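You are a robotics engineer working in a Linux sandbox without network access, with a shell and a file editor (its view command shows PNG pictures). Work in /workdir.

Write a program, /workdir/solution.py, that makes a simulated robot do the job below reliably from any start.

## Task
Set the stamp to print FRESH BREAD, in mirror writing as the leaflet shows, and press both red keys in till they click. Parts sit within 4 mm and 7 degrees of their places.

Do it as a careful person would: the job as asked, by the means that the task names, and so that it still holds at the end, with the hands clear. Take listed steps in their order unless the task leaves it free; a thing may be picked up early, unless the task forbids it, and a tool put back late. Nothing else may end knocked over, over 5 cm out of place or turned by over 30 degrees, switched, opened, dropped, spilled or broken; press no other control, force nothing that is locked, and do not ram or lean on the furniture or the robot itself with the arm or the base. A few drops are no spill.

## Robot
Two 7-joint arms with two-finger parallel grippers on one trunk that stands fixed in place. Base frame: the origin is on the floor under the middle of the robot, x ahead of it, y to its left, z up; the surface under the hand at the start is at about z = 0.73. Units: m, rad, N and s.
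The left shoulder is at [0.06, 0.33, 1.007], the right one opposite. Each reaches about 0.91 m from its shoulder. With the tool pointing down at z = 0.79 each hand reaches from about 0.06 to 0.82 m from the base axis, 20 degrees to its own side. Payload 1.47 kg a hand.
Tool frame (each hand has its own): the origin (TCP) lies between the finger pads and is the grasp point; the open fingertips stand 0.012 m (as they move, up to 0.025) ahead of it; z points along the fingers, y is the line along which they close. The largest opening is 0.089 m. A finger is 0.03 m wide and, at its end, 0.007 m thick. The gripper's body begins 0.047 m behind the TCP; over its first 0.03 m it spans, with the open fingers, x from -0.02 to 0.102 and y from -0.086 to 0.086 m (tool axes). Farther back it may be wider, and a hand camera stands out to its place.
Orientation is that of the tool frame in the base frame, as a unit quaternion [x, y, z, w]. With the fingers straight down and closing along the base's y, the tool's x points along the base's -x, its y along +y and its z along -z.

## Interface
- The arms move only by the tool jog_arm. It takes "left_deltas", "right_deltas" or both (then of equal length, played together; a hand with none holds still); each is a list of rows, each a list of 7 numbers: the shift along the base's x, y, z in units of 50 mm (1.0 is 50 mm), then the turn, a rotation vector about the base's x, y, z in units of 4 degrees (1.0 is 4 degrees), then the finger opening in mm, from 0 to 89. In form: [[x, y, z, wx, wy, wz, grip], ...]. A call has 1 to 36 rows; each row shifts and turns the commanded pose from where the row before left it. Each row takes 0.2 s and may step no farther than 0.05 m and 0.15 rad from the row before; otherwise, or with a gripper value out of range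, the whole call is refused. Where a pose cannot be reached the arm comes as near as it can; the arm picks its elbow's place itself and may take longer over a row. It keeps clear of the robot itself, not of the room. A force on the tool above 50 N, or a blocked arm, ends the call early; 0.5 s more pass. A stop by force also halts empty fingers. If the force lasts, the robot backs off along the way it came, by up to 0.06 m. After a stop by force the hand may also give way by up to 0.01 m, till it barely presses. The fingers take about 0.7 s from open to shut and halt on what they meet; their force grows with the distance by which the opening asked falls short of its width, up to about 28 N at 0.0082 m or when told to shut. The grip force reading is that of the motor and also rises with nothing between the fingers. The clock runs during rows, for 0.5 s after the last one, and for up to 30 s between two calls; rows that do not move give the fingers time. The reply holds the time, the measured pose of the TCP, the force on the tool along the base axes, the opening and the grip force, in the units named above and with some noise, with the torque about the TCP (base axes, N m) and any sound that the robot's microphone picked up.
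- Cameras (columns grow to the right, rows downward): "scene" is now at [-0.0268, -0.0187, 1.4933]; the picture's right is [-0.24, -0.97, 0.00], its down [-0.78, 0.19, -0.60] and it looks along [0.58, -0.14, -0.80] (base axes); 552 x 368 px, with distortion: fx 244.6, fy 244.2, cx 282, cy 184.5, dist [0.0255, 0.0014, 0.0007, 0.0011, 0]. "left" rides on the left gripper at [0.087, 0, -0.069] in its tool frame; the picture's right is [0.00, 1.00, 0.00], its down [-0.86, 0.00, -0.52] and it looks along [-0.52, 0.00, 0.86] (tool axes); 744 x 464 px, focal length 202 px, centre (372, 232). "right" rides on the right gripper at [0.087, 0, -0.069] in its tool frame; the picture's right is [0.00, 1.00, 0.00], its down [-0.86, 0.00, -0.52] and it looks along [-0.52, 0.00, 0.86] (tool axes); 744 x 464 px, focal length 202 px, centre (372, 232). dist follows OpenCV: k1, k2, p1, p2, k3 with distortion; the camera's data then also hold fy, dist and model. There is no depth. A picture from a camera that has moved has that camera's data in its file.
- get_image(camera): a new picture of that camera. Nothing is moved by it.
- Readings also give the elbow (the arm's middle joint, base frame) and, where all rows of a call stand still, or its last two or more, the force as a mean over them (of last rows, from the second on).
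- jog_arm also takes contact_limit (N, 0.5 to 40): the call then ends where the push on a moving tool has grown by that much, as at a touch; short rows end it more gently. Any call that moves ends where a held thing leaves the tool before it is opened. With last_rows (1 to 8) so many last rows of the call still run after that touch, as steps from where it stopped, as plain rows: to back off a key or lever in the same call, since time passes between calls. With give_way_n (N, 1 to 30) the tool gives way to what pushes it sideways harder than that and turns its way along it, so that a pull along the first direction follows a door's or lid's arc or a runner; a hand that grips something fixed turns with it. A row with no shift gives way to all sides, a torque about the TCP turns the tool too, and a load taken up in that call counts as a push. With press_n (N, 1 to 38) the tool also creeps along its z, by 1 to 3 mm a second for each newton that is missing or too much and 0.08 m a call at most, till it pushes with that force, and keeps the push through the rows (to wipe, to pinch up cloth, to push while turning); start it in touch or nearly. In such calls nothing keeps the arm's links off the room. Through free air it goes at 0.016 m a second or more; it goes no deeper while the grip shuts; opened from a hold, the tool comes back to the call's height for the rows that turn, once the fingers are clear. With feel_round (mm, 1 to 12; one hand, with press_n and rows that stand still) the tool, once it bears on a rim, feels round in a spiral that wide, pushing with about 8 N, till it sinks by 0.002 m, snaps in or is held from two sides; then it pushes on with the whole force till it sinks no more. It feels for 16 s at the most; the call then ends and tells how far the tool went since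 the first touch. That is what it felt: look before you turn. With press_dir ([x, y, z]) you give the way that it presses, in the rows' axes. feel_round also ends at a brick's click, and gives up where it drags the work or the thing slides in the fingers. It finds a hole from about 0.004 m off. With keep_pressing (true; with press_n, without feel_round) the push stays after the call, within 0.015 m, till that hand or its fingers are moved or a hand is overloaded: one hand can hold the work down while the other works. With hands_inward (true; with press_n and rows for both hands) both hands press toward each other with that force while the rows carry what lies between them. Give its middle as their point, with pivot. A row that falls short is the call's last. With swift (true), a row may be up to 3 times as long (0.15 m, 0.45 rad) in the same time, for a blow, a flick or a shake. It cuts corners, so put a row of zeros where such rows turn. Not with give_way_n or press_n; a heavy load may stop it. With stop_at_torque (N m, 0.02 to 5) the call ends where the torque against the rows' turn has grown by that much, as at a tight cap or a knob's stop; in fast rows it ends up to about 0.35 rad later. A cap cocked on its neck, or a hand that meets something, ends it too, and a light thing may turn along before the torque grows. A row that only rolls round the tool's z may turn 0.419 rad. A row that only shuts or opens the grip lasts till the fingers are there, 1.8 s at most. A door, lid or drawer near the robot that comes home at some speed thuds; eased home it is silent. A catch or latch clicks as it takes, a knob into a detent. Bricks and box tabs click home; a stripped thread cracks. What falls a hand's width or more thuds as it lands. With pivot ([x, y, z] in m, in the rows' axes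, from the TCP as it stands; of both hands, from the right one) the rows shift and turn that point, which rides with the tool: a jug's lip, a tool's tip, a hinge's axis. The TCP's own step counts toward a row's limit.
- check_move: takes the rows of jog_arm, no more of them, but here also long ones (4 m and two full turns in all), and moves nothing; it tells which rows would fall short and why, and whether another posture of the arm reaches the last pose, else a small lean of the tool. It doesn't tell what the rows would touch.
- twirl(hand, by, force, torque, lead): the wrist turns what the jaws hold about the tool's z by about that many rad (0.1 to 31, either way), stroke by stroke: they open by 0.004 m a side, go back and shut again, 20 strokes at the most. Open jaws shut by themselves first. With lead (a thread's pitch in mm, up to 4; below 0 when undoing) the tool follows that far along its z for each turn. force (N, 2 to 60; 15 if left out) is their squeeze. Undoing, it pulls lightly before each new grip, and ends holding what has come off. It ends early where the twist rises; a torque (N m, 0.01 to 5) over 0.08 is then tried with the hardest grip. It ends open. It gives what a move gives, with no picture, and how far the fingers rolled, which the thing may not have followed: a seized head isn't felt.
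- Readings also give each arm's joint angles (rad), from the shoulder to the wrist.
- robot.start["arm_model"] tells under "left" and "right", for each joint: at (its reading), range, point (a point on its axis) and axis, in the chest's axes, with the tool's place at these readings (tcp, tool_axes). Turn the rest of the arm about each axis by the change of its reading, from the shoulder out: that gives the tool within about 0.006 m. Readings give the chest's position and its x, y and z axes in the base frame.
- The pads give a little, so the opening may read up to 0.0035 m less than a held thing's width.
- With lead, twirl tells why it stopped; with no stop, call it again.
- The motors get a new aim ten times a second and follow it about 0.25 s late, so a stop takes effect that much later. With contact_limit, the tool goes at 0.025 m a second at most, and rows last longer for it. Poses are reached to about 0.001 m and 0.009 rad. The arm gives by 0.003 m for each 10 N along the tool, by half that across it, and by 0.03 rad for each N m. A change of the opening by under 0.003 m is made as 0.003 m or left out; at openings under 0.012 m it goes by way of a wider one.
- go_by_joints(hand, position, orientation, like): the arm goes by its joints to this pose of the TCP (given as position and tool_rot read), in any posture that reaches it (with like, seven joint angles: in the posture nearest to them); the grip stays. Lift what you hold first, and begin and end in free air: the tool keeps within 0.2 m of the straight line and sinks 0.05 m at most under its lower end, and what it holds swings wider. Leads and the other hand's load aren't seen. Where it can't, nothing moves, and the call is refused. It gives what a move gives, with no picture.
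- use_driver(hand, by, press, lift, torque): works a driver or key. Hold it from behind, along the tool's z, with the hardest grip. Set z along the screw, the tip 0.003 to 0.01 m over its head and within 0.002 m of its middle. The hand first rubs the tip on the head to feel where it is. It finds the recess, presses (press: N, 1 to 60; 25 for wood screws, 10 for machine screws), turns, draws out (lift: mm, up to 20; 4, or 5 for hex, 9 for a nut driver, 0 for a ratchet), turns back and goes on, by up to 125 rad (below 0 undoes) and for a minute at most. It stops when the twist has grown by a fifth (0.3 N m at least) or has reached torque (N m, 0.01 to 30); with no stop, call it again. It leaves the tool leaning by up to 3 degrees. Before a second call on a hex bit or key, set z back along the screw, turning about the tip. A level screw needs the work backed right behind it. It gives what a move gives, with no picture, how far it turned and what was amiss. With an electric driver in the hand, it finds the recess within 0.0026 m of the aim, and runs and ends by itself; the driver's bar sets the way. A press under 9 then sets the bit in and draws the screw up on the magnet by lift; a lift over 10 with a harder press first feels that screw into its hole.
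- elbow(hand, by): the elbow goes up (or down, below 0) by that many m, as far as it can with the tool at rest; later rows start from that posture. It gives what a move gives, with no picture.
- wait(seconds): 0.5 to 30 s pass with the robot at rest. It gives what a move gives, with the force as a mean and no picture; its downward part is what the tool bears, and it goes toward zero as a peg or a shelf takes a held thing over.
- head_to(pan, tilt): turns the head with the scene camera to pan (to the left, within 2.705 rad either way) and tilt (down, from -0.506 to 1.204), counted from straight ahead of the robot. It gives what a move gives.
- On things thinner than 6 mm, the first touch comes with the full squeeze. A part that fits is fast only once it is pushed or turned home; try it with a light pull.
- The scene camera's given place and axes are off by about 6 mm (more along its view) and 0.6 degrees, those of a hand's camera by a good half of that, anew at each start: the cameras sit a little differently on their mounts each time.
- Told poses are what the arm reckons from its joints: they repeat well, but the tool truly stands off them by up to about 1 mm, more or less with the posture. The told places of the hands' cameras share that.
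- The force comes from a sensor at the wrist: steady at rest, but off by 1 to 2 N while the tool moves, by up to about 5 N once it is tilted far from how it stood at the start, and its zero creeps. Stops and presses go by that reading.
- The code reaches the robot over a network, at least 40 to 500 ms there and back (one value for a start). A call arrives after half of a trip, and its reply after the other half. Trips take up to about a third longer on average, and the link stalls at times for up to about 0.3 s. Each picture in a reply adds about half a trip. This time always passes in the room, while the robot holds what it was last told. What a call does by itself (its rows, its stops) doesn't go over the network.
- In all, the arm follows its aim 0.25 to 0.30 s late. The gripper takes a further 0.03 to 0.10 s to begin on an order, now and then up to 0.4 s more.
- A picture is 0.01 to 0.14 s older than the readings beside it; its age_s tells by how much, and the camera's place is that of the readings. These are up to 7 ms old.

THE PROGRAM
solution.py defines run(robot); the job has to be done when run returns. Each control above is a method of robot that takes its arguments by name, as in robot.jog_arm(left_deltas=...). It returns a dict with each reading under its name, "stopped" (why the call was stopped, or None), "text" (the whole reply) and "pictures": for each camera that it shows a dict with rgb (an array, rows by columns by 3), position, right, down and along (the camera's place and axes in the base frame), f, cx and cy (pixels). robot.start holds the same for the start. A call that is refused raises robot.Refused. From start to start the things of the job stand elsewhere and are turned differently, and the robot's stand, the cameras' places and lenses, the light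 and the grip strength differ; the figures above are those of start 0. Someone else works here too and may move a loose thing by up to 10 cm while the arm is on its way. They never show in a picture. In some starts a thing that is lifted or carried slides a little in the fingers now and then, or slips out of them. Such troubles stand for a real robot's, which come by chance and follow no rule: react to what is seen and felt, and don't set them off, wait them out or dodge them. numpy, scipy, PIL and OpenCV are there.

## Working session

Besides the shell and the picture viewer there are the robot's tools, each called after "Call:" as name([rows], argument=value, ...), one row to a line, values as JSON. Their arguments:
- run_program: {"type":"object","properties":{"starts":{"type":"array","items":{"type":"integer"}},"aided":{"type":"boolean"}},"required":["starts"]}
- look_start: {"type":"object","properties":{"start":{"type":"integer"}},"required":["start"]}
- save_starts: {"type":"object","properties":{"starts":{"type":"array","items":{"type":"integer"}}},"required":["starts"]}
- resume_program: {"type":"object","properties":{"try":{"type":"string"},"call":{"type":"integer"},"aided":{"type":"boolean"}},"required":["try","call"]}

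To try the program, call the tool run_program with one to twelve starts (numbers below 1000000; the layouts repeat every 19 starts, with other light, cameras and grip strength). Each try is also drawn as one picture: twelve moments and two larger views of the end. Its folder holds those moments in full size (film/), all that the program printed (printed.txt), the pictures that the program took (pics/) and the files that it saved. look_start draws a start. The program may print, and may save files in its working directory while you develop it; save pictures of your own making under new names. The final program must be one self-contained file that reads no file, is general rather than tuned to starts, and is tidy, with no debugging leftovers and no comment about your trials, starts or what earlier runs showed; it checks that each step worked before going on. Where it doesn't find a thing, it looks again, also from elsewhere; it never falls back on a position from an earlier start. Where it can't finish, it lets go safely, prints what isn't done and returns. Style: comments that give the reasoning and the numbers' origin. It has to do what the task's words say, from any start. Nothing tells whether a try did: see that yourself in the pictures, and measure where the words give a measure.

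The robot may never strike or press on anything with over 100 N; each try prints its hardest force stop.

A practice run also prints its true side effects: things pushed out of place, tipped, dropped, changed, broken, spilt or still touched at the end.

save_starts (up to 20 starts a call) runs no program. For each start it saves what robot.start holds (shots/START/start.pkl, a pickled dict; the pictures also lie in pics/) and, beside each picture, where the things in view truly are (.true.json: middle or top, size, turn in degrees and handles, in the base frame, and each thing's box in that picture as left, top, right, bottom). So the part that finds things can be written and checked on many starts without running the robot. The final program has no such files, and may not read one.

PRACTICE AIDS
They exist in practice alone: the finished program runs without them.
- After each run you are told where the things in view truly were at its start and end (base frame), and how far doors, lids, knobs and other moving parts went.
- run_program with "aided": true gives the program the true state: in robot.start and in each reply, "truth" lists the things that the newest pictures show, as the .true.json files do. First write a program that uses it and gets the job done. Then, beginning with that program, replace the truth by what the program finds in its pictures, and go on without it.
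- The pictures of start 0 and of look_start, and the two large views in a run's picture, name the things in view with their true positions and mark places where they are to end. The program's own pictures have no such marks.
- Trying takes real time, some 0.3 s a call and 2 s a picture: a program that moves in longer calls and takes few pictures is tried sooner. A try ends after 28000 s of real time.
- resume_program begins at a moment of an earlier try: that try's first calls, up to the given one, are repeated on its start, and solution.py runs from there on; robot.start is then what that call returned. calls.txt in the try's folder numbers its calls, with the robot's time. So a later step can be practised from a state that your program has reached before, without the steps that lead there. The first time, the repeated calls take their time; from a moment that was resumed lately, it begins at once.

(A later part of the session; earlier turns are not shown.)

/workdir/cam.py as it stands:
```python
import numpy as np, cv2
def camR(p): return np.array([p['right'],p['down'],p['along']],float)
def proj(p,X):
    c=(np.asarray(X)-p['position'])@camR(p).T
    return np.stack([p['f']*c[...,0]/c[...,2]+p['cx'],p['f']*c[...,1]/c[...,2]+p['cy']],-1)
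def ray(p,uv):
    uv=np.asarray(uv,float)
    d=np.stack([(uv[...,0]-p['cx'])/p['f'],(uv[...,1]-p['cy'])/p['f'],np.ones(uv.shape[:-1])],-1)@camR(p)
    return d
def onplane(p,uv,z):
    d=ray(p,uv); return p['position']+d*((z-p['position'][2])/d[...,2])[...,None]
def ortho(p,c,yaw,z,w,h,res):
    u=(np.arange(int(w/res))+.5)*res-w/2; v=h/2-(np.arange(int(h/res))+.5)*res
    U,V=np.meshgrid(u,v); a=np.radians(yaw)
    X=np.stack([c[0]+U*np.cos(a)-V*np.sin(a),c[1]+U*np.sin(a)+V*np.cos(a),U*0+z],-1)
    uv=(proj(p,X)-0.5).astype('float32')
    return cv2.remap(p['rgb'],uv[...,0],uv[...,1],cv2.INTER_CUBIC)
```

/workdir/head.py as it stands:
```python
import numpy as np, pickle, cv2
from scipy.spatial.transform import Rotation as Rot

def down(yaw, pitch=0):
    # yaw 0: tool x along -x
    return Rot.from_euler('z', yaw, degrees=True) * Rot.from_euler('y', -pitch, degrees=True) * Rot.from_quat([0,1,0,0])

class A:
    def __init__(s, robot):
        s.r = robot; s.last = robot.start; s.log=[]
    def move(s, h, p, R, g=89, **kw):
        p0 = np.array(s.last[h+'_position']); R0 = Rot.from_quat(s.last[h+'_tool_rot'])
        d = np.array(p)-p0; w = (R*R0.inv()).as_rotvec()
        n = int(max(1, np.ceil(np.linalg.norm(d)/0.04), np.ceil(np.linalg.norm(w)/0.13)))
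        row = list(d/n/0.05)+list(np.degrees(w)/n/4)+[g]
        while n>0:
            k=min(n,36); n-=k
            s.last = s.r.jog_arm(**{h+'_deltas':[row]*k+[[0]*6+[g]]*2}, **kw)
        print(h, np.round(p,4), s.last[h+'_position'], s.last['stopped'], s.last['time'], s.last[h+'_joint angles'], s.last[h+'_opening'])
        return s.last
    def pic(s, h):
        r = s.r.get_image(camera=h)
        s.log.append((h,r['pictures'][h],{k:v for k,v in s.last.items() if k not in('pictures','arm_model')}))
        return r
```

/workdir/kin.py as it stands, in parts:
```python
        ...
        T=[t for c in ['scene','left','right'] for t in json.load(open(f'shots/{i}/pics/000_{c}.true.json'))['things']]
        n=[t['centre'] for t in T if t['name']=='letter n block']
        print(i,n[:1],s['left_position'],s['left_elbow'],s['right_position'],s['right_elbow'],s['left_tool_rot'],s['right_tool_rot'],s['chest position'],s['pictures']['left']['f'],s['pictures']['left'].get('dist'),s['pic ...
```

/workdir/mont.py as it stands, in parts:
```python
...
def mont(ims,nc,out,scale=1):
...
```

```bash
cd /workdir; grep TOUCH runs/004_start0/printed.txt; tail -22 runs/004_start0/printed.txt; python3 -c "
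import pickle;from mont import *
L=pickle.load(open('runs/004_start0/log.pkl','rb'))
mont([gam(l[1]['rgb'],.6)[170:300,312:432] for l in L],4,'v/a.png',3.5)
"
```

```text
TOUCH 89 stopped in row 25 (right hand): the force on the tool changed by as much as was asked; the commanded pose now lies on the row's line, as far along as the tool got [0.4599, -0.1705, 0.7426] [0.0, 0.0, 0.3] [0.46, -0.1705, 0.7426] [0.24, 0.01, 0.14] [0.0, 1.0, 0.0, 0.001] 8.3
TOUCH 60 stopped in row 15 (right hand): the force on the tool changed by as much as was asked; the commanded pose now lies on the row's line, as far along as the tool got [0.4601, -0.1698, 0.7515] [0.1, 0.0, 0.4] [0.46, -0.1698, 0.7515] [-0.02, 0.2, 0.16] [0.0, 1.0, 0.0, 0.001] 15.9
TOUCH 45 stopped in row 13 (right hand): the force on the tool changed by as much as was asked; the commanded pose now lies on the row's line, as far along as the tool got [0.4604, -0.17, 0.754] [0.1, -0.1, -0.1] [0.4604, -0.1701, 0.754] [0.07, 0.03, -0.01] [0.0, 1.0, 0.0, 0.001] 23.1
TOUCH 36 stopped in row 12 (right hand): the force on the tool changed by as much as was asked; the commanded pose now lies on the row's line, as far along as the tool got [0.4598, -0.1695, 0.7548] [0.2, 0.0, 0.3] [0.4598, -0.1695, 0.7548] [0.29, 0.06, 0.02] [0.0, 1.0, 0.0, 0.001] 29.8
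TOUCH 30 stopped in row 12 (right hand): the force on the tool changed by as much as was asked; the commanded pose now lies on the row's line, as far along as the tool got [0.4611, -0.1696, 0.7555] [-0.1, 0.2, -0.5] [0.4611, -0.1696, 0.7555] [0.24, 0.04, -0.19] [0.0, 1.0, 0.001, -0.003] 36.6
TOUCH 24 stopped in row 11 (right hand): the force on the tool changed by as much as was asked; the commanded pose now lies on the row's line, as far along as the tool got [0.4603, -0.1694, 0.7555] [0.0, 0.4, -0.3] [0.4604, -0.1695, 0.7555] [-0.01, 0.11, -0.29] [0.0, 1.0, 0.0, 0.001] 43.3
TOUCH 0 stopped in row 12 (right hand): the force on the tool changed by as much as was asked; the commanded pose now lies on the row's line, as far along as the tool got [0.4599, -0.1698, 0.7551] [-0.1, 0.1, 0.1] [0.4599, -0.1698, 0.7551] [0.01, 0.02, -0.14] [0.004, 1.0, -0.003, -0.004] 50.3
TOUCH 0 stopped in row 10 (right hand): the force on the tool changed by as much as was asked; the commanded pose now lies on the row's line, as far along as the tool got [0.6091, -0.0616, 0.793] [-0.1, -0.1, 0.3] [0.6091, -0.0615, 0.793] [-0.08, -0.02, -0.08] [0.694, 0.72, 0.001, 0.001] 61.7
TOUCH 0 stopped in row 7 (right hand): the force on the tool changed by as much as was asked; the commanded pose now lies on the row's line, as far along as the tool got [0.6352, -0.0603, 0.7809] [0.0, 0.0, 0.4] [0.6352, -0.0603, 0.7809] [-0.02, -0.14, 0.1] [0.69, 0.724, -0.003, 0.0] 70.1
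TOUCH 0 stopped in row 7 (right hand): the force on the tool changed by as much as was asked; the commanded pose now lies on the row's line, as far along as the tool got [0.5836, -0.0626, 0.7809] [-0.1, 0.2, -0.2] [0.5835, -0.0625, 0.7809] [0.07, 0.25, -0.12] [0.693, 0.721, 0.0, -0.003] 79.0
TOUCH 0 stopped in row 10 (right hand): the force on the tool changed by as much as was asked; the commanded pose now lies on the row's line, as far along as the tool got [0.613, -0.1413, 0.7928] [0.0, 0.2, 0.1] [0.6131, -0.1412, 0.7928] [0.01, 0.28, -0.06] [1.0, 0.023, -0.001, -0.001] 90.6
TOUCH 0 stopped in row 10 (right hand): the force on the tool changed by as much as was asked; the commanded pose now lies on the row's line, as far along as the tool got [0.6058, 0.0179, 0.7928] [-0.1, 0.0, 0.1] [0.6058, 0.018, 0.7928] [-0.13, -0.01, 0.0] [1.0, 0.019, -0.003, -0.001] 100.3
TOUCH 0 stopped in row 16 (right hand): the force on the tool changed by as much as was asked; the commanded pose now lies on the row's line, as far along as the tool got [0.5556, -0.3026, 0.7822] [-0.1, 0.1, 0.0] [0.5556, -0.3026, 0.7822] [0.0, 0.14, 0.25] [0.707, 0.708, -0.001, -0.003] 112.8
TOUCH 0 stopped in row 17 (right hand): the force on the tool changed by as much as was asked; the commanded pose now lies on the row's line, as far along as the tool got [0.4067, -0.3334, 0.7703] [0.1, 0.3, -0.2] [0.4067, -0.3334, 0.7703] [0.09, 0.21, -0.17] [0.706, 0.708, 0.002, 0.001] 123.8
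right [ 0.555 -0.302  0.82 ] [0.5543, -0.3016, 0.8201] None 116.6 [1.997, -1.054, -1.698, 2.039, -1.145, 1.241, -0.777] 0.0
right [ 0.407 -0.333  0.82 ] [0.4072, -0.3333, 0.8203] None 118.5 [1.449, -1.042, -1.435, 2.56, -1.155, 1.213, -0.747] 0.0
right [ 0.407 -0.333  0.785] [0.4067, -0.3329, 0.785] None 119.8 [1.491, -1.035, -1.564, 2.58, -1.26, 1.124, -0.714] 0.0
TOUCH 0 stopped in row 17 (right hand): the force on the tool changed by as much as was asked; the commanded pose now lies on the row's line, as far along as the tool got [0.4067, -0.3334, 0.7703] [0.1, 0.3, -0.2] [0.4067, -0.3334, 0.7703] [0.09, 0.21, -0.17] [0.706, 0.708, 0.002, 0.001] 123.8
right [ 0.407 -0.333  0.785] [0.4075, -0.3325, 0.7845] None 126.4 [1.499, -1.026, -1.569, 2.573, -1.248, 1.119, -0.712] 0.0
right [ 0.407 -0.333  0.82 ] [0.4064, -0.3334, 0.8208] None 127.7 [1.429, -1.014, -1.429, 2.573, -1.145, 1.182, -0.756] 0.0888
right [ 0.407 -0.333  0.82 ] [0.4074, -0.3334, 0.8196] None 131.2 [1.471, -1.229, -1.424, 2.555, -1.258, 1.361, -2.178] 0.0888
right [ 0.4269 -0.3347  0.77  ] [0.4266, -0.3346, 0.7699] None 132.7 [1.576, -1.237, -1.607, 2.499, -1.398, 1.286, -2.15] 0.0888
right [ 0.407 -0.333  0.765] [0.4069, -0.3336, 0.7648] None 134.7 [1.361, -1.229, -1.628, 2.751, -1.738, 1.114, -2.007] 0.0888
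right [ 0.407 -0.333  0.82 ] [0.4076, -0.3331, 0.8204] None 136.4 [1.468, -1.196, -1.424, 2.557, -1.243, 1.335, -2.185] 0.0888
right [ 0.407 -0.333  0.82 ] [0.4075, -0.3331, 0.82] None 140.2 [1.431, -0.979, -1.435, 2.571, -1.126, 1.152, -0.677] 0.0888
right [ 0.4053 -0.3529  0.77  ] [0.4048, -0.3522, 0.7701] None 141.7 [1.457, -0.995, -1.627, 2.585, -1.281, 1.056, -0.677] 0.0888
right [ 0.407 -0.333  0.765] [0.4065, -0.3336, 0.7652] None 143.6 [1.751, -0.833, -1.665, 2.543, -1.3, 1.166, -0.429] 0.0888
right [ 0.407 -0.333  0.82 ] [0.4074, -0.3332, 0.8194] None 145.6 [1.436, -0.991, -1.44, 2.566, -1.122, 1.162, -0.681] 0.0888
right [ 0.407 -0.333  0.82 ] [0.4076, -0.3328, 0.8204] None 149.2 [1.372, -0.7, -1.419, 2.594, -0.92, 0.929, 0.756] 0.0888
right [ 0.3871 -0.3313  0.77  ] [0.387, -0.3311, 0.7701] None 150.7 [1.463, -0.641, -1.616, 2.677, -1.068, 0.752, 0.841] 0.0888
right [ 0.407 -0.333  0.765] [0.4076, -0.3327, 0.7644] None 152.7 [1.785, -0.744, -1.824, 2.4, -0.834, 1.04, 0.693] 0.0888
right [ 0.407 -0.333  0.82 ] [0.4065, -0.3338, 0.8204] None 154.4 [1.36, -0.679, -1.408, 2.601, -0.902, 0.915, 0.745] 0.0888
right [ 0.407 -0.333  0.82 ] [0.4062, -0.3321, 0.82] None 158.2 [1.182, -0.367, -1.241, 2.644, -0.557, 0.703, 2.063] 0.0888
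right [ 0.4087 -0.3131  0.77  ] [0.4093, -0.3131, 0.7701] None 159.7 [1.784, -0.194, -1.812, 2.672, -0.424, 0.456, 2.011] 0.0888
right [ 0.407 -0.333  0.765] [0.4072, -0.3323, 0.7652] None 161.4 [1.545, -0.431, -1.801, 2.681, -0.398, 0.431, 1.758] 0.0888
right [ 0.407 -0.333  0.82 ] [0.4067, -0.3342, 0.8201] None 163.2 [1.114, -0.319, -1.178, 2.651, -0.473, 0.674, 1.995] 0.0888
```

View /workdir/v/a.png

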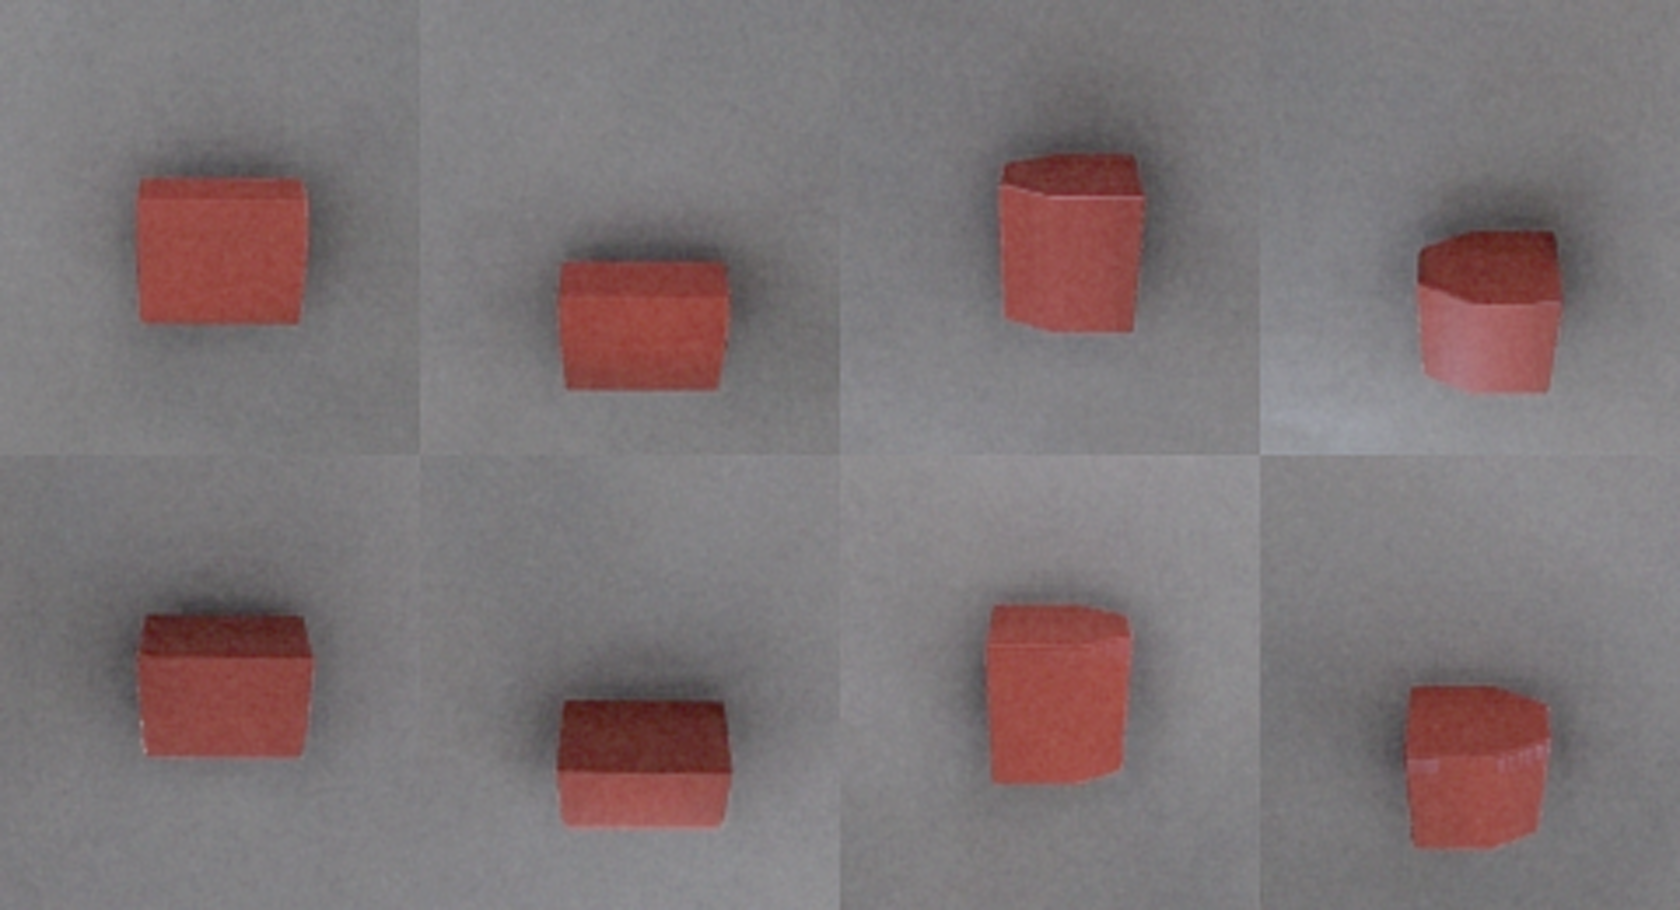

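```bash
cd /workdir; cat > room.py <<'EOF'
import pickle,json,numpy as np,cv2
from cam import *;from mont import *
ims=[]
for s in (0,17,1):
    st=pickle.load(open(f'shots/{s}/start.pkl','rb'))
    for c in ('left',):
        p=st['pictures'][c]
        o=gam(ortho(p,[0.7,0.1],-90,0.73,1.6,1.2,0.002),.6).copy()
        for y in np.arange(-.6,.91,.1):
            u=int((0.1+0.8-y)/0.002); cv2.line(o,(u,0),(u,12),(255,255,0),1); cv2.putText(o,f'{y:.1f}',(u-10,25),0,.4,(255,255,0))
        for x in np.arange(.2,1.3,.1):
            v=int((1.3-x)/0.002); cv2.line(o,(0,v),(12,v),(255,255,0),1); cv2.putText(o,f'{x:.1f}',(14,v+4),0,.4,(255,255,0))
        ims.append(o)
o=np.full((600,800,3),255,'uint8')
for s in range(19):
    T={}
    for c in ['scene','left','right']:
        for t in json.load(open(f'shots/{s}/pics/000_{c}.true.json'))['things']: T[(t['name'],tuple(t['centre']))]=t
    n=[t for t in T.values() if t['name']=='letter n block'][0]['centre']; off=np.array(n[:2])-[.555,-.302]
    pts=np.array([t['centre'][:2] for t in T.values() if 'letter' in t['name'] or 'key' in t['name']])
    D=np.linalg.norm(pts[:,None]-pts[None],axis=2)+np.eye(len(pts))
    dl=np.linalg.norm(pts-[.06,.33],axis=1);dr=np.linalg.norm(pts-[.06,-.33],axis=1)
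    print(s,off.round(2),len(pts),'mind',D.min().round(3),'far',np.sort(np.minimum(dl,dr))[-4:].round(3), 'x',pts[:,0].min(),pts[:,0].max(),'y',pts[:,1].min(),pts[:,1].max())
    for t in T.values():
        x,y=np.array(t['centre'][:2])-off
        cv2.circle(o,(int((0.9-y)/.002),int((1.3-x)/.002)),4,(255,0,0) if 'key' in t['name'] else (0,200,0) if 'stamp' in t['name'] else (0,0,255) if 'letter' in t['name'] else (0,0,0),-1)
ims.append(cv2.addWeighted(ims[0],.6,o,.4,0))
mont(ims,2,'v/a.png')
EOF
python3 room.py
```

```text
0 [0. 0.] 14 mind 0.052 far [0.634 0.704 0.724 0.734] x 0.4 0.735 y -0.471 0.184
1 [0.1  0.15] 14 mind 0.054 far [0.714 0.726 0.731 0.815] x 0.477 0.833 y -0.277 0.404
2 [0.   0.05] 14 mind 0.054 far [0.664 0.702 0.74  0.747] x 0.476 0.767 y -0.351 0.234
3 [0.   0.15] 14 mind 0.066 far [0.64  0.676 0.685 0.737] x 0.443 0.731 y -0.191 0.423
4 [0.05 0.15] 13 mind 0.06 far [0.7   0.708 0.761 0.763] x 0.436 0.817 y -0.262 0.381
5 [0.05 0.1 ] 14 mind 0.056 far [0.711 0.716 0.769 0.822] x 0.518 0.813 y -0.344 0.352
6 [0.05 0.  ] 14 mind 0.061 far [0.673 0.74  0.783 0.786] x 0.393 0.833 y -0.342 0.268
7 [0.  0.1] 14 mind 0.067 far [0.705 0.714 0.729 0.763] x 0.484 0.775 y -0.269 0.284
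8 [0.05 0.05] 14 mind 0.058 far [0.718 0.735 0.763 0.799] x 0.547 0.805 y -0.304 0.271
9 [0.   0.15] 14 mind 0.066 far [0.622 0.639 0.67  0.743] x 0.41 0.751 y -0.217 0.37
10 [0.  0.2] 14 mind 0.056 far [0.628 0.662 0.679 0.714] x 0.442 0.719 y -0.112 0.387
11 [0.   0.05] 14 mind 0.055 far [0.594 0.605 0.687 0.709] x 0.403 0.732 y -0.418 0.234
12 [0.  0.1] 14 mind 0.053 far [0.67  0.683 0.708 0.751] x 0.555 0.755 y -0.214 0.408
13 [0.05 0.05] 14 mind 0.06 far [0.724 0.74  0.755 0.816] x 0.541 0.816 y -0.438 0.269
14 [0.   0.05] 14 mind 0.067 far [0.68  0.685 0.724 0.769] x 0.354 0.823 y -0.326 0.282
15 [0.   0.05] 14 mind 0.052 far [0.59  0.668 0.673 0.793] x 0.439 0.853 y -0.313 0.234
16 [0.   0.15] 13 mind 0.076 far [0.662 0.699 0.734 0.735] x 0.456 0.792 y -0.275 0.433
17 [0.   0.25] 13 mind 0.076 far [0.645 0.671 0.696 0.71 ] x 0.341 0.764 y -0.199 0.423
18 [0.05 0.05] 14 mind 0.074 far [0.671 0.716 0.771 0.801] x 0.416 0.82 y -0.382 0.258
```

View /workdir/v/a.png

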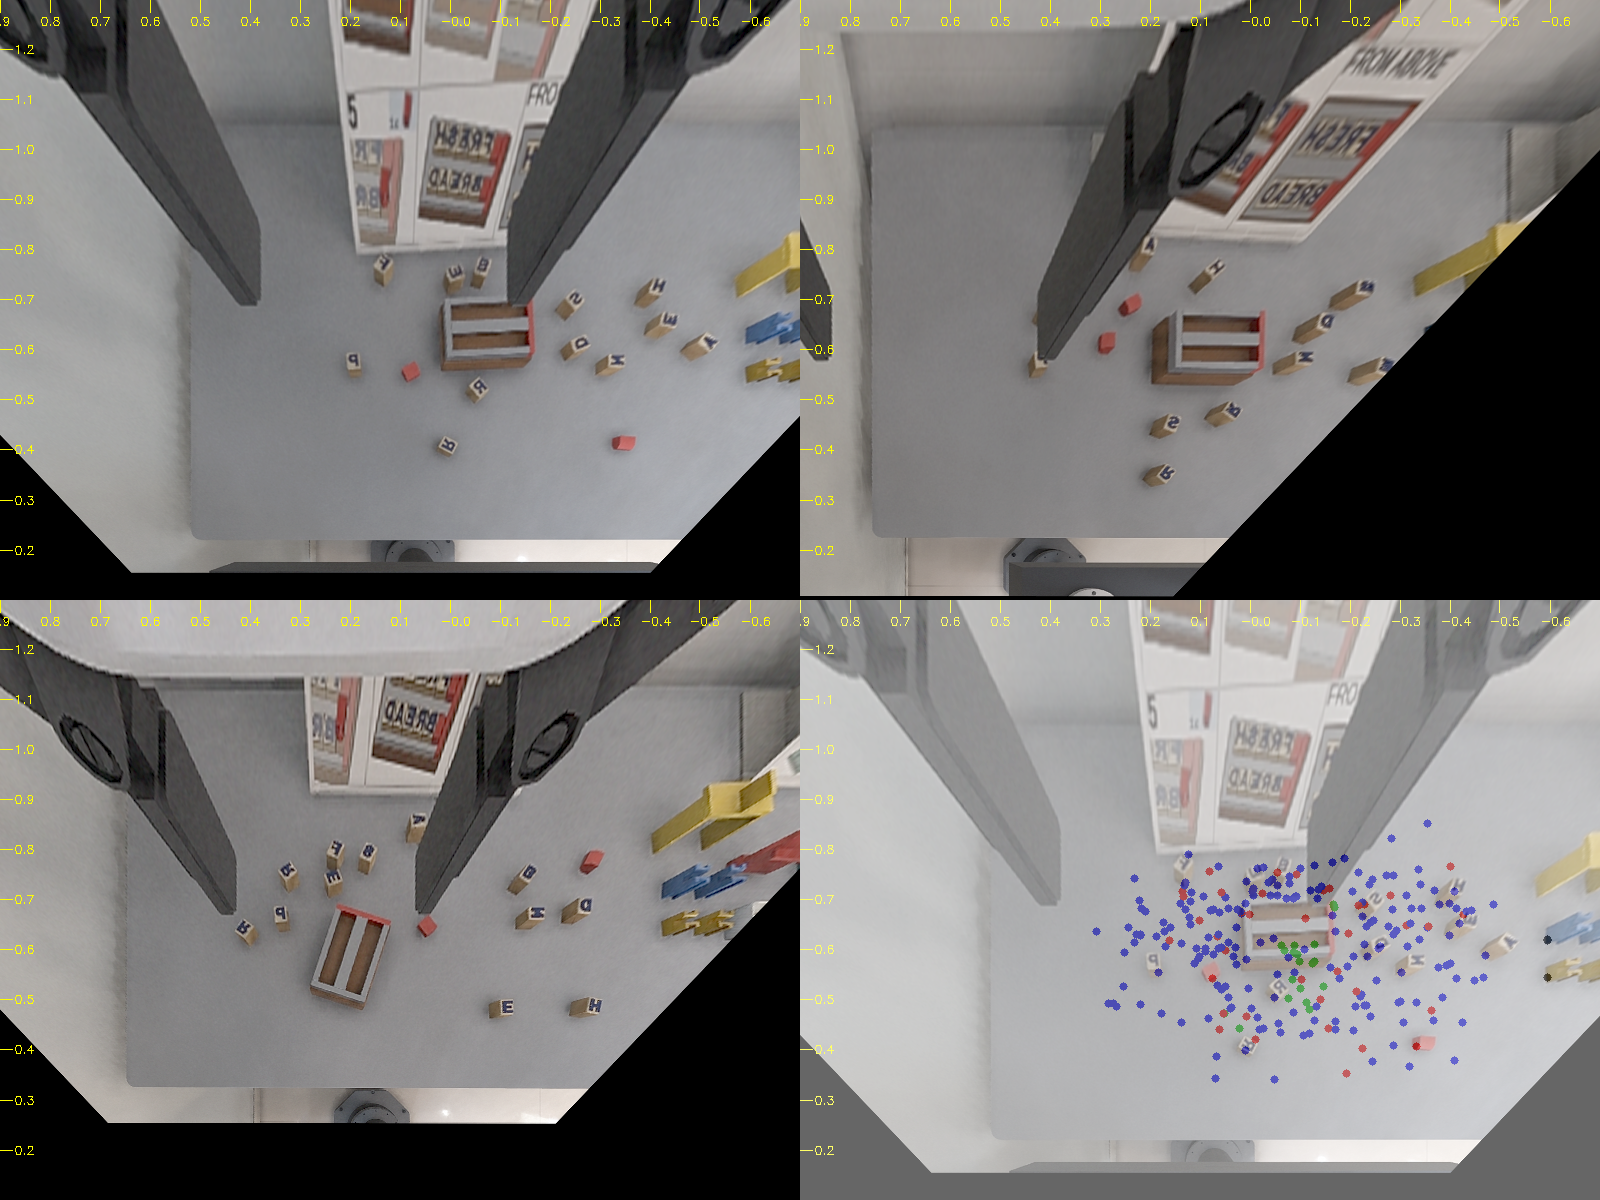

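```bash
cd /workdir; cat > ik.py <<'EOF'
import numpy as np
from scipy.spatial.transform import Rotation
def rot(axis, a):
    a = np.asarray(a, float); c, s = np.cos(a), np.sin(a)
    i, j = {'x': (1, 2), 'y': (2, 0), 'z': (0, 1)}[axis]
    R = np.zeros(a.shape + (3, 3)); R[..., 3 - i - j, 3 - i - j] = 1
    R[..., i, i] = R[..., j, j] = c; R[..., j, i] = s; R[..., i, j] = -s
    return R
UPPER = np.array([.0525, 0, .293]); FORE = np.array([-.0775, 0, .3425]); WRIST = np.array([-.076, 0, .2468])
LO=np.array([-3.054,-2.02,-3.054,-.05,-3.054,-1.658,-3.054]);HI=np.array([3.054,2.059,3.054,3.159,3.054,3.106,3.054])
class Arm:
    def __init__(s,h):
        s.side = 1 if h=='left' else -1
        s.S = np.array([.06, .33*s.side, 1.007]); s.sign=np.array([-s.side,1]*3+[-s.side])
    def fk(s,q):
        t=np.asarray(q)*s.sign
        R3=rot('z',t[...,0])@rot('y',t[...,1])@rot('z',t[...,2]); E=s.S+R3@UPPER
        R4=R3@rot('y',t[...,3]); W=E+R4@FORE
        R6=R4@rot('z',t[...,4])@rot('y',t[...,5])
        return W+R6@WRIST, R6@rot('z',t[...,6]+np.pi), E, W
    def ik(s,p,R,t5=np.radians(np.arange(-120,121,6.))):
        d=(p-s.S)@R; rho=np.hypot(d[0],d[1]); az=np.arctan2(d[1],d[0])
        lu,lf=np.linalg.norm(UPPER),np.linalg.norm(FORE); bend=np.arctan2(UPPER[0],UPPER[2])-np.arctan2(FORE[0],FORE[2])
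        psi=np.zeros_like(t5)
        for _ in range(8):
            v=np.stack([-rho*np.cos(psi),rho*np.sin(psi),d[2]+0*psi],-1)-WRIST
            c=((v**2).sum(-1)-lu**2-lf**2)/(2*lu*lf)
            q4=bend+np.arccos(np.clip(c,-1,1))
            v4=UPPER@rot('y',q4)+FORE
            psi=np.arcsin(np.clip(-v4[:,0]*np.sin(t5)/rho,-1,1))
        t7=-psi-az
        q6=np.arctan2(v4[:,0]*np.cos(t5),v4[:,2])-np.arctan2(v[:,0],v[:,2])
        R3=R@rot('z',-t7-np.pi)@rot('y',-q6)@rot('z',-t5)@rot('y',-q4)
        out=[]
        for k in (1,-1):
            q2=k*np.arccos(np.clip(R3[:,2,2],-1,1)); t1=np.arctan2(k*R3[:,1,2],k*R3[:,0,2]); t3=np.arctan2(k*R3[:,2,1],-k*R3[:,2,0])
            out.append(np.stack([t1,q2,t3,q4,t5,q6,t7],-1))
        q=((np.concatenate(out)+np.pi)%(2*np.pi)-np.pi)*s.sign
        P,Rr,E,W=s.fk(q)
        ok=(np.linalg.norm(P-p,axis=1)<1e-3)&(np.abs(Rr-R).max((1,2))<5e-3)&((q>LO+.12)&(q<HI-.12)).all(1)&(q[:,3]>.62)
        return q[ok],E[ok],W[ok]
    def best(s,p,R):
        q,E,W=s.ik(np.asarray(p,float),R)
        if not len(q): return None
        c=q[:,2]**2+.3*q[:,4]**2+.1*q[:,0]**2+(100*np.maximum(0,E[:,1]-.36) if s.side>0 else 0)
        return q[c.argmin()]
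def down(yaw,lean=0):
    return rot('z',np.radians(yaw))@rot('y',np.radians(180-lean))
if __name__=='__main__':
    import pickle,time
    np.set_printoptions(precision=3,suppress=True)
    st=pickle.load(open('shots/0/start.pkl','rb'))
    for h in ('left','right'):
        a=Arm(h); p,R,E,W=a.fk(st[h+'_joint angles']); print(p,st[h+'_position'],E,st[h+'_elbow'])
        t=time.time(); q,E,W=a.ik(p,R); print(time.time()-t,len(q),q[np.abs(q-st[h+'_joint angles']).sum(1).argmin()],st[h+'_joint angles'])
        for yaw in range(0,360,45): print(yaw,a.best([.6,0,.8],down(yaw)),a.best([.6,0,.8],down(yaw,31)))
EOF
python3 ik.py
```

```text
[0.374 0.117 1.069] [0.3738, 0.1171, 1.0692] [0.048 0.392 1.298] [0.048, 0.3922, 1.2982]
0.0014545917510986328 41 [ 0.962 -0.358 -0.302  2.087 -0.105  1.397 -2.446] [1.061, -0.37, -0.382, 2.086, -0.136, 1.401, -2.416]
0 [ 0.549  0.736 -0.     1.473 -0.     0.932 -2.593] [ 0.771  0.579 -0.227  1.924 -0.733  0.263 -1.859]
45 [ 0.549  0.736 -0.     1.473 -0.     0.932 -1.808] [ 0.766  0.735 -0.081  1.551 -0.628  0.916 -1.244]
90 [ 0.549  0.736 -0.     1.473 -0.     0.932 -1.022] [ 0.747  1.139 -0.106  0.783 -0.314  1.578 -0.831]
135 [ 0.549  0.736 -0.     1.473 -0.     0.932 -0.237] None
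180 [ 0.549  0.736 -0.     1.473 -0.     0.932  0.549] None
225 [ 0.549  0.736 -0.     1.473 -0.     0.932  1.334] [0.309 0.937 0.116 1.168 0.419 1.289 1.004]
270 [ 0.549  0.736 -0.     1.473 -0.     0.932  2.119] [0.238 0.654 0.233 1.744 0.628 0.627 1.488]
315 [ 0.549  0.736 -0.     1.473 -0.     0.932  2.905] [0.292 0.575 0.273 2.031 0.209 0.033 2.632]
[ 0.402 -0.229  1.065] [0.4019, -0.2291, 1.0644] [ 0.062 -0.482  1.263] [0.0621, -0.482, 1.2629]
0.0004622936248779297 41 [ 1.312 -0.636 -0.751  2.145 -0.419  1.497 -2.442] [1.34, -0.651, -0.766, 2.143, -0.435, 1.506, -2.426]
0 [ 0.549  0.736  0.     1.473  0.     0.932 -2.593] [ 0.771  0.579 -0.227  1.924 -0.733  0.263 -1.859]
45 [0.549 0.736 0.    1.473 0.    0.932 2.905] [0.292 0.575 0.273 2.031 0.209 0.033 2.632]
90 [0.549 0.736 0.    1.473 0.    0.932 2.119] [0.238 0.654 0.233 1.744 0.628 0.627 1.488]
135 [0.549 0.736 0.    1.473 0.    0.932 1.334] [0.309 0.937 0.116 1.168 0.419 1.289 1.004]
180 [0.549 0.736 0.    1.473 0.    0.932 0.549] None
225 [ 0.549  0.736  0.     1.473  0.     0.932 -0.237] None
270 [ 0.549  0.736  0.     1.473  0.     0.932 -1.022] [ 0.747  1.139 -0.106  0.783 -0.314  1.578 -0.831]
315 [ 0.549  0.736  0.     1.473  0.     0.932 -1.808] [ 0.766  0.735 -0.081  1.551 -0.628  0.916 -1.244]
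```

```bash
cd /workdir; python3 - <<'EOF'
s=open('ik.py').read()
head=s[:s.index("if __name__")]+'''
import pickle
class B:
    def __init__(s,robot):
        s.r=robot; s.last=robot.start; s.log=[]; s.arm={h:Arm(h) for h in ('left','right')}
    def go(s,h,p,R):
        q=s.arm[h].best(p,R)
        if q is None: print('no ik',h,p); return False
        q0=np.array(s.last[h+'_joint angles']); t0=s.last['time']
        path=s.arm[h].fk(q0+np.linspace(0,1,20)[:,None]*(q-q0))
        try: s.last=s.r.go_by_joints(hand=h,position=[float(x) for x in p],orientation=[float(x) for x in Rotation.from_matrix(R).as_quat()],like=[float(x) for x in q])
        except s.r.Refused as e: print('refused',h,p,e); return False
        print('go',h,np.round(p,3),'err',np.round((np.array(s.last[h+'_position'])-p)*1e3,1),'dq',np.round(np.array(s.last[h+'_joint angles'])-q,2),s.last['stopped'],'dt',round(s.last['time']-t0,1),'max dq',np.abs(q-q0).max().round(1),'minz',path[0][:,2].min().round(3))
        return True
    def jog(s,h,p,R,g=89,step=.04,still=1,**kw):
        p0=np.array(s.last[h+'_position']); R0=Rotation.from_quat(s.last[h+'_tool_rot']).as_matrix()
        d=np.array(p)-p0; w=Rotation.from_matrix(R@R0.T).as_rotvec()
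        n=int(max(1,np.ceil(np.linalg.norm(d)/step),np.ceil(np.linalg.norm(w)/.13)))
        row=list(d/n/.05)+list(np.degrees(w)/n/4)+[g]
        s.last=s.r.jog_arm(**{h+'_deltas':[row]*n+[[0]*6+[g]]*still},**kw)
        return s.last
    def pic(s,h,tag=None):
        r=s.r.get_image(camera=h)
        s.log.append((h,r['pictures'][h],{k:v for k,v in s.last.items() if k not in('pictures','arm_model')},tag))
        return r
'''
open('head.py','w').write(head)
open('solution.py','w').write(head+'''
CAM=np.array([.087,0,-.069])
def run(robot):
    b=B(robot); T={}
    def note(r):
        for t in r.get('truth') or []: T[(t['name'],tuple(t['centre']))]=t
    note(robot.start)
    park={'left':[.36,.30,1.02],'right':[.36,-.30,1.02]}
    for h,sd in (('left',1),('right',-1)):
        b.go(h,park[h],down(180))
    for h,sd in (('left',1),('right',-1)):
        R=down(180,-31)
        for x in (.5,.72):
            b.go(h,np.array([x,sd*.22,.98])-R@CAM,R); note(b.pic(h,'survey'))
        b.go(h,park[h],down(180))
    st=[t for t in T.values() if 'stamp' in t['name']][0]
    rng=np.random.default_rng(1)
    for h,sd in (('left',1),('right',-1)):
        c=np.array(st['centre'])
        for yaw in (5,95,185,275):
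            R=down(st['yaw']+yaw)
            if b.go(h,np.array([c[0],c[1],.85]),R): b.pic(h,'cal')
        b.jog(h,b.last[h+'_position'],Rotation.from_quat(b.last[h+'_tool_rot']).as_matrix(),46,still=4)
        for t in sorted(T.values(),key=lambda t:t['centre'][1]):
            if not ('letter' in t['name'] or 'key' in t['name']) or t['centre'][1]*sd<0 or (t['centre'][1]==0 and sd<0): continue
            c=np.array(t['centre']); far=np.linalg.norm(c[:2]-b.arm[h].S[:2])>.68
            R=down(180+rng.uniform(-20,20),-rng.uniform(25,40)) if far else down(t['yaw']+180*rng.integers(2))
            if sd>0 and c[1]>.3: R=down(90)
            if b.go(h,np.array([c[0],c[1],.757])-R[:,2]*.075,R): b.pic(h,t)
        p=np.array(b.last[h+'_position']); b.jog(h,p+[0,0,.06],Rotation.from_quat(b.last[h+'_tool_rot']).as_matrix(),89)
        b.go(h,park[h],down(180))
    pickle.dump((b.log,list(T.values())),open('log.pkl','wb'))
''')
EOF
```

```text
(no output)
```

Call:
run_program(starts=[0], aided=true)

```text
start 0: the program ran to its end; ended at 116 s after 62 calls; force stops 0; side effects: none; picture: runs/005_start0/film.png
truly, at the start (base frame, m): word stamp middle [0.609, -0.062, 0.749], turned -87.0 degrees; letter h block middle [0.692, -0.378, 0.744], turned 71.0 degrees; letter s block middle [0.668, -0.225, 0.744], turned 133.0 degrees; letter e block middle [0.63, -0.398, 0.744], turned 166.0 degrees; letter r block middle [0.506, -0.048, 0.744], turned -49.0 degrees; letter f block middle [0.735, 0.129, 0.744], turned -127.0 degrees; letter d block middle [0.587, -0.235, 0.744], turned -158.0 degrees; letter a block middle [0.589, -0.471, 0.744], turned -41.0 degrees; letter e block middle [0.718, -0.004, 0.744], turned -158.0 degrees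; letter r block middle [0.4, 0.009, 0.744], turned 153.0 degrees; letter b block middle [0.73, -0.055, 0.744], turned 71.0 degrees; red lock key middle [0.407, -0.333, 0.738], turned 175.0 degrees; red lock key middle [0.544, 0.076, 0.738], turned -150.0 degrees; letter n block middle [0.555, -0.302, 0.744], turned -1.0 degrees; letter p block middle [0.555, 0.184, 0.744], turned -84.0 degrees
truly, at the end (base frame, m): word stamp middle [0.609, -0.062, 0.749], turned -87.0 degrees; letter h block middle [0.692, -0.378, 0.744], turned 71.0 degrees; letter s block middle [0.668, -0.225, 0.744], turned 133.0 degrees; letter r block middle [0.506, -0.048, 0.744], turned -49.0 degrees; letter f block middle [0.735, 0.129, 0.744], turned -127.0 degrees; letter d block middle [0.587, -0.235, 0.744], turned -158.0 degrees; letter a block middle [0.589, -0.471, 0.744], turned -41.0 degrees; letter e block middle [0.718, -0.004, 0.744], turned -158.0 degrees; letter r block middle [0.4, 0.009, 0.744], turned 153.0 degrees; letter b block middle [0.73, -0.055, 0.744], turned 71.0 degrees; red lock key middle [0.407, -0.333, 0.738], turned 175.0 degrees; red lock key middle [0.544, 0.076, 0.738], turned -150.0 degrees; letter n block middle [0.555, -0.302, 0.744], turned -1.0 degrees; letter p block middle [0.555, 0.184, 0.744], turned -84.0 degrees; brass bearing middle [0.545, -0.595, 0.742], turned -85.0 degrees
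32
go left [0.544 0.076 0.832] err [-0.4  0.3 -0.8] dq [-0.03  0.    0.03  0.   -0.02  0.    0.01] None dt 3.9 max dq 2.4 minz 0.832
go left [0.702 0.118 0.824] err [-0.6 -0.4 -0. ] dq [ 0.01 -0.   -0.01  0.    0.   -0.    0.  ] None dt 4.7 max dq 3.2 minz 0.824
go left [0.555 0.184 0.832] err [-0.5  0.4 -0.1] dq [-0.03 -0.    0.03  0.01 -0.02 -0.    0.01] None dt 3.7 max dq 2.3 minz 0.824
go left [0.36 0.3  1.02] err [ 0.5 -0.1  0.2] dq [-0.   -0.    0.    0.    0.   -0.    0.01] None dt 2.4 max dq 1.3 minz 0.893
go right [ 0.609 -0.062  0.85 ] err [-0.2  0.5 -0.6] dq [ 0.02  0.   -0.02 -0.    0.01  0.   -0.  ] None dt 2.4 max dq 1.4 minz 0.85
go right [ 0.609 -0.062  0.85 ] err [-0.2  0.  -0.3] dq [-0.04 -0.    0.04  0.   -0.03 -0.    0.02] None dt 2.9 max dq 1.6 minz 0.849
go right [ 0.609 -0.062  0.85 ] err [-0.1 -0.2  0.2] dq [ 0.01 -0.   -0.01  0.    0.01  0.   -0.01] None dt 6.4 max dq 4.7 minz 0.85
go right [ 0.609 -0.062  0.85 ] err [ 0.1 -0.1  0.1] dq [-0.02  0.    0.02 -0.   -0.01  0.    0.01] None dt 2.9 max dq 1.6 minz 0.85
go right [ 0.589 -0.471  0.832] err [ 0.8  1.4 -0.4] dq [ 0.02  0.   -0.02  0.    0.01 -0.   -0.01] None dt 2.6 max dq 0.7 minz 0.832
go right [ 0.63  -0.398  0.832] err [ 1.3  1.7 -0.1] dq [ 0.01  0.01 -0.   -0.01 -0.    0.01  0.  ] None dt 1.5 max dq 0.3 minz 0.831
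go right [ 0.692 -0.378  0.832] err [0.5 0.2 0. ] dq [ 0.01  0.   -0.01 -0.01  0.01  0.01 -0.01] None dt 3.9 max dq 1.7 minz 0.831
go right [ 0.407 -0.333  0.832] err [-0.1  0.2  0.6] dq [-0.03  0.01  0.04 -0.    0.01  0.   -0.01] None dt 6.4 max dq 4.7 minz 0.832
go right [ 0.555 -0.302  0.832] err [ 0.4  0.2 -0.4] dq [ 0.  0. -0. -0.  0. -0. -0.] None dt 2.5 max dq 1.1 minz 0.83
go right [ 0.587 -0.235  0.832] err [ 0.3 -0.1  0.2] dq [-0.01  0.    0.01 -0.   -0.    0.   -0.  ] None dt 4.1 max dq 2.7 minz 0.828
go right [ 0.668 -0.225  0.832] err [ 0.3 -0.1 -0.4] dq [-0.02  0.    0.03  0.   -0.02 -0.    0.02] None dt 3.4 max dq 1.9 minz 0.832
go right [ 0.689 -0.052  0.82 ] err [-0.4 -0.1  0.1] dq [ 0.02  0.   -0.02  0.    0.03 -0.01 -0.02] None dt 4.7 max dq 3.2 minz 0.82
go right [ 0.506 -0.048  0.832] err [0.1 0.3 0.1] dq [-0.05 -0.    0.05  0.   -0.02 -0.    0.01] None dt 4.3 max dq 2.8 minz 0.82
go right [ 0.678 -0.011  0.82 ] err [-0.1 -0.4  0.4] dq [-0.   -0.    0.    0.   -0.   -0.   -0.01] None dt 3.9 max dq 2.4 minz 0.82
go right [ 0.36 -0.3   1.02] err [-0.2  0.  -0.1] dq [-0.   -0.01  0.    0.    0.   -0.   -0.  ] None dt 2.2 max dq 1.2 minz 0.881
```

```bash
cd /workdir; cat runs/005_start0/printed.txt
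```

```text
go left [0.36 0.3  1.02] err [-0.2  0.2 -0.4] dq [-0. -0.  0.  0.  0. -0.  0.] None dt 3.7 max dq 2.5 minz 1.02
go right [ 0.36 -0.3   1.02] err [-0.2  0.4  0.4] dq [ 0.01 -0.   -0.   -0.   -0.    0.    0.  ] None dt 3.7 max dq 2.5 minz 1.02
go left [0.461 0.22  0.876] err [0.1 0.2 0.2] dq [-0.07 -0.01  0.07  0.01  0.06 -0.01 -0.04] None dt 2.3 max dq 1.2 minz 0.876
go left [0.681 0.22  0.876] err [ 0.3  0.1 -0.4] dq [-0.01  0.    0.01  0.   -0.   -0.   -0.  ] None dt 2.2 max dq 0.7 minz 0.876
go left [0.36 0.3  1.02] err [0.1 0.4 0.1] dq [-0.01 -0.    0.01  0.    0.   -0.   -0.  ] None dt 2.4 max dq 1.1 minz 0.875
go right [ 0.461 -0.22   0.876] err [ 0.  -0.4 -0. ] dq [-0.02 -0.    0.02  0.    0.02  0.   -0.02] None dt 2.3 max dq 1.2 minz 0.876
go right [ 0.681 -0.22   0.876] err [ 0.2  0.2 -0. ] dq [-0.   -0.    0.   -0.    0.01  0.   -0.01] None dt 2.1 max dq 0.7 minz 0.876
go right [ 0.36 -0.3   1.02] err [ 0.  -0.2  0. ] dq [-0.   -0.    0.    0.    0.   -0.01  0.  ] None dt 2.6 max dq 1.1 minz 0.876
go left [ 0.609 -0.062  0.85 ] err [-0.1 -0.4 -0.6] dq [ 0.01  0.   -0.01 -0.    0.01  0.   -0.  ] None dt 3.4 max dq 2.2 minz 0.85
go left [ 0.609 -0.062  0.85 ] err [-0.5 -0.1  0. ] dq [-0.03 -0.    0.05  0.   -0.04 -0.    0.02] None dt 6.4 max dq 4.7 minz 0.849
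go left [ 0.609 -0.062  0.85 ] err [-0.4  0.  -0.2] dq [-0.   -0.    0.    0.   -0.   -0.    0.01] None dt 2.9 max dq 1.6 minz 0.85
go left [ 0.609 -0.062  0.85 ] err [ 0.  -0.6  0.2] dq [ 0.02  0.   -0.03 -0.    0.02 -0.   -0.01] None dt 2.9 max dq 1.6 minz 0.85
go left [0.4   0.009 0.832] err [-0.2  0.4  0.2] dq [-0.04 -0.    0.04  0.   -0.02 -0.    0.01] None dt 2.1 max dq 1.1 minz 0.832
go left [0.544 0.076 0.832] err [-0.4  0.3 -0.8] dq [-0.03  0.    0.03  0.   -0.02  0.    0.01] None dt 3.9 max dq 2.4 minz 0.832
go left [0.702 0.118 0.824] err [-0.6 -0.4 -0. ] dq [ 0.01 -0.   -0.01  0.    0.   -0.    0.  ] None dt 4.7 max dq 3.2 minz 0.824
go left [0.555 0.184 0.832] err [-0.5  0.4 -0.1] dq [-0.03 -0.    0.03  0.01 -0.02 -0.    0.01] None dt 3.7 max dq 2.3 minz 0.824
go left [0.36 0.3  1.02] err [ 0.5 -0.1  0.2] dq [-0.   -0.    0.    0.    0.   -0.    0.01] None dt 2.4 max dq 1.3 minz 0.893
go right [ 0.609 -0.062  0.85 ] err [-0.2  0.5 -0.6] dq [ 0.02  0.   -0.02 -0.    0.01  0.   -0.  ] None dt 2.4 max dq 1.4 minz 0.85
go right [ 0.609 -0.062  0.85 ] err [-0.2  0.  -0.3] dq [-0.04 -0.    0.04  0.   -0.03 -0.    0.02] None dt 2.9 max dq 1.6 minz 0.849
go right [ 0.609 -0.062  0.85 ] err [-0.1 -0.2  0.2] dq [ 0.01 -0.   -0.01  0.    0.01  0.   -0.01] None dt 6.4 max dq 4.7 minz 0.85
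go right [ 0.609 -0.062  0.85 ] err [ 0.1 -0.1  0.1] dq [-0.02  0.    0.02 -0.   -0.01  0.    0.01] None dt 2.9 max dq 1.6 minz 0.85
go right [ 0.589 -0.471  0.832] err [ 0.8  1.4 -0.4] dq [ 0.02  0.   -0.02  0.    0.01 -0.   -0.01] None dt 2.6 max dq 0.7 minz 0.832
go right [ 0.63  -0.398  0.832] err [ 1.3  1.7 -0.1] dq [ 0.01  0.01 -0.   -0.01 -0.    0.01  0.  ] None dt 1.5 max dq 0.3 minz 0.831
go right [ 0.692 -0.378  0.832] err [0.5 0.2 0. ] dq [ 0.01  0.   -0.01 -0.01  0.01  0.01 -0.01] None dt 3.9 max dq 1.7 minz 0.831
go right [ 0.407 -0.333  0.832] err [-0.1  0.2  0.6] dq [-0.03  0.01  0.04 -0.    0.01  0.   -0.01] None dt 6.4 max dq 4.7 minz 0.832
go right [ 0.555 -0.302  0.832] err [ 0.4  0.2 -0.4] dq [ 0.  0. -0. -0.  0. -0. -0.] None dt 2.5 max dq 1.1 minz 0.83
go right [ 0.587 -0.235  0.832] err [ 0.3 -0.1  0.2] dq [-0.01  0.    0.01 -0.   -0.    0.   -0.  ] None dt 4.1 max dq 2.7 minz 0.828
go right [ 0.668 -0.225  0.832] err [ 0.3 -0.1 -0.4] dq [-0.02  0.    0.03  0.   -0.02 -0.    0.02] None dt 3.4 max dq 1.9 minz 0.832
go right [ 0.689 -0.052  0.82 ] err [-0.4 -0.1  0.1] dq [ 0.02  0.   -0.02  0.    0.03 -0.01 -0.02] None dt 4.7 max dq 3.2 minz 0.82
go right [ 0.506 -0.048  0.832] err [0.1 0.3 0.1] dq [-0.05 -0.    0.05  0.   -0.02 -0.    0.01] None dt 4.3 max dq 2.8 minz 0.82
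go right [ 0.678 -0.011  0.82 ] err [-0.1 -0.4  0.4] dq [-0.   -0.    0.    0.   -0.   -0.   -0.01] None dt 3.9 max dq 2.4 minz 0.82
go right [ 0.36 -0.3   1.02] err [-0.2  0.  -0.1] dq [-0.   -0.01  0.    0.    0.   -0.   -0.  ] None dt 2.2 max dq 1.2 minz 0.881
```

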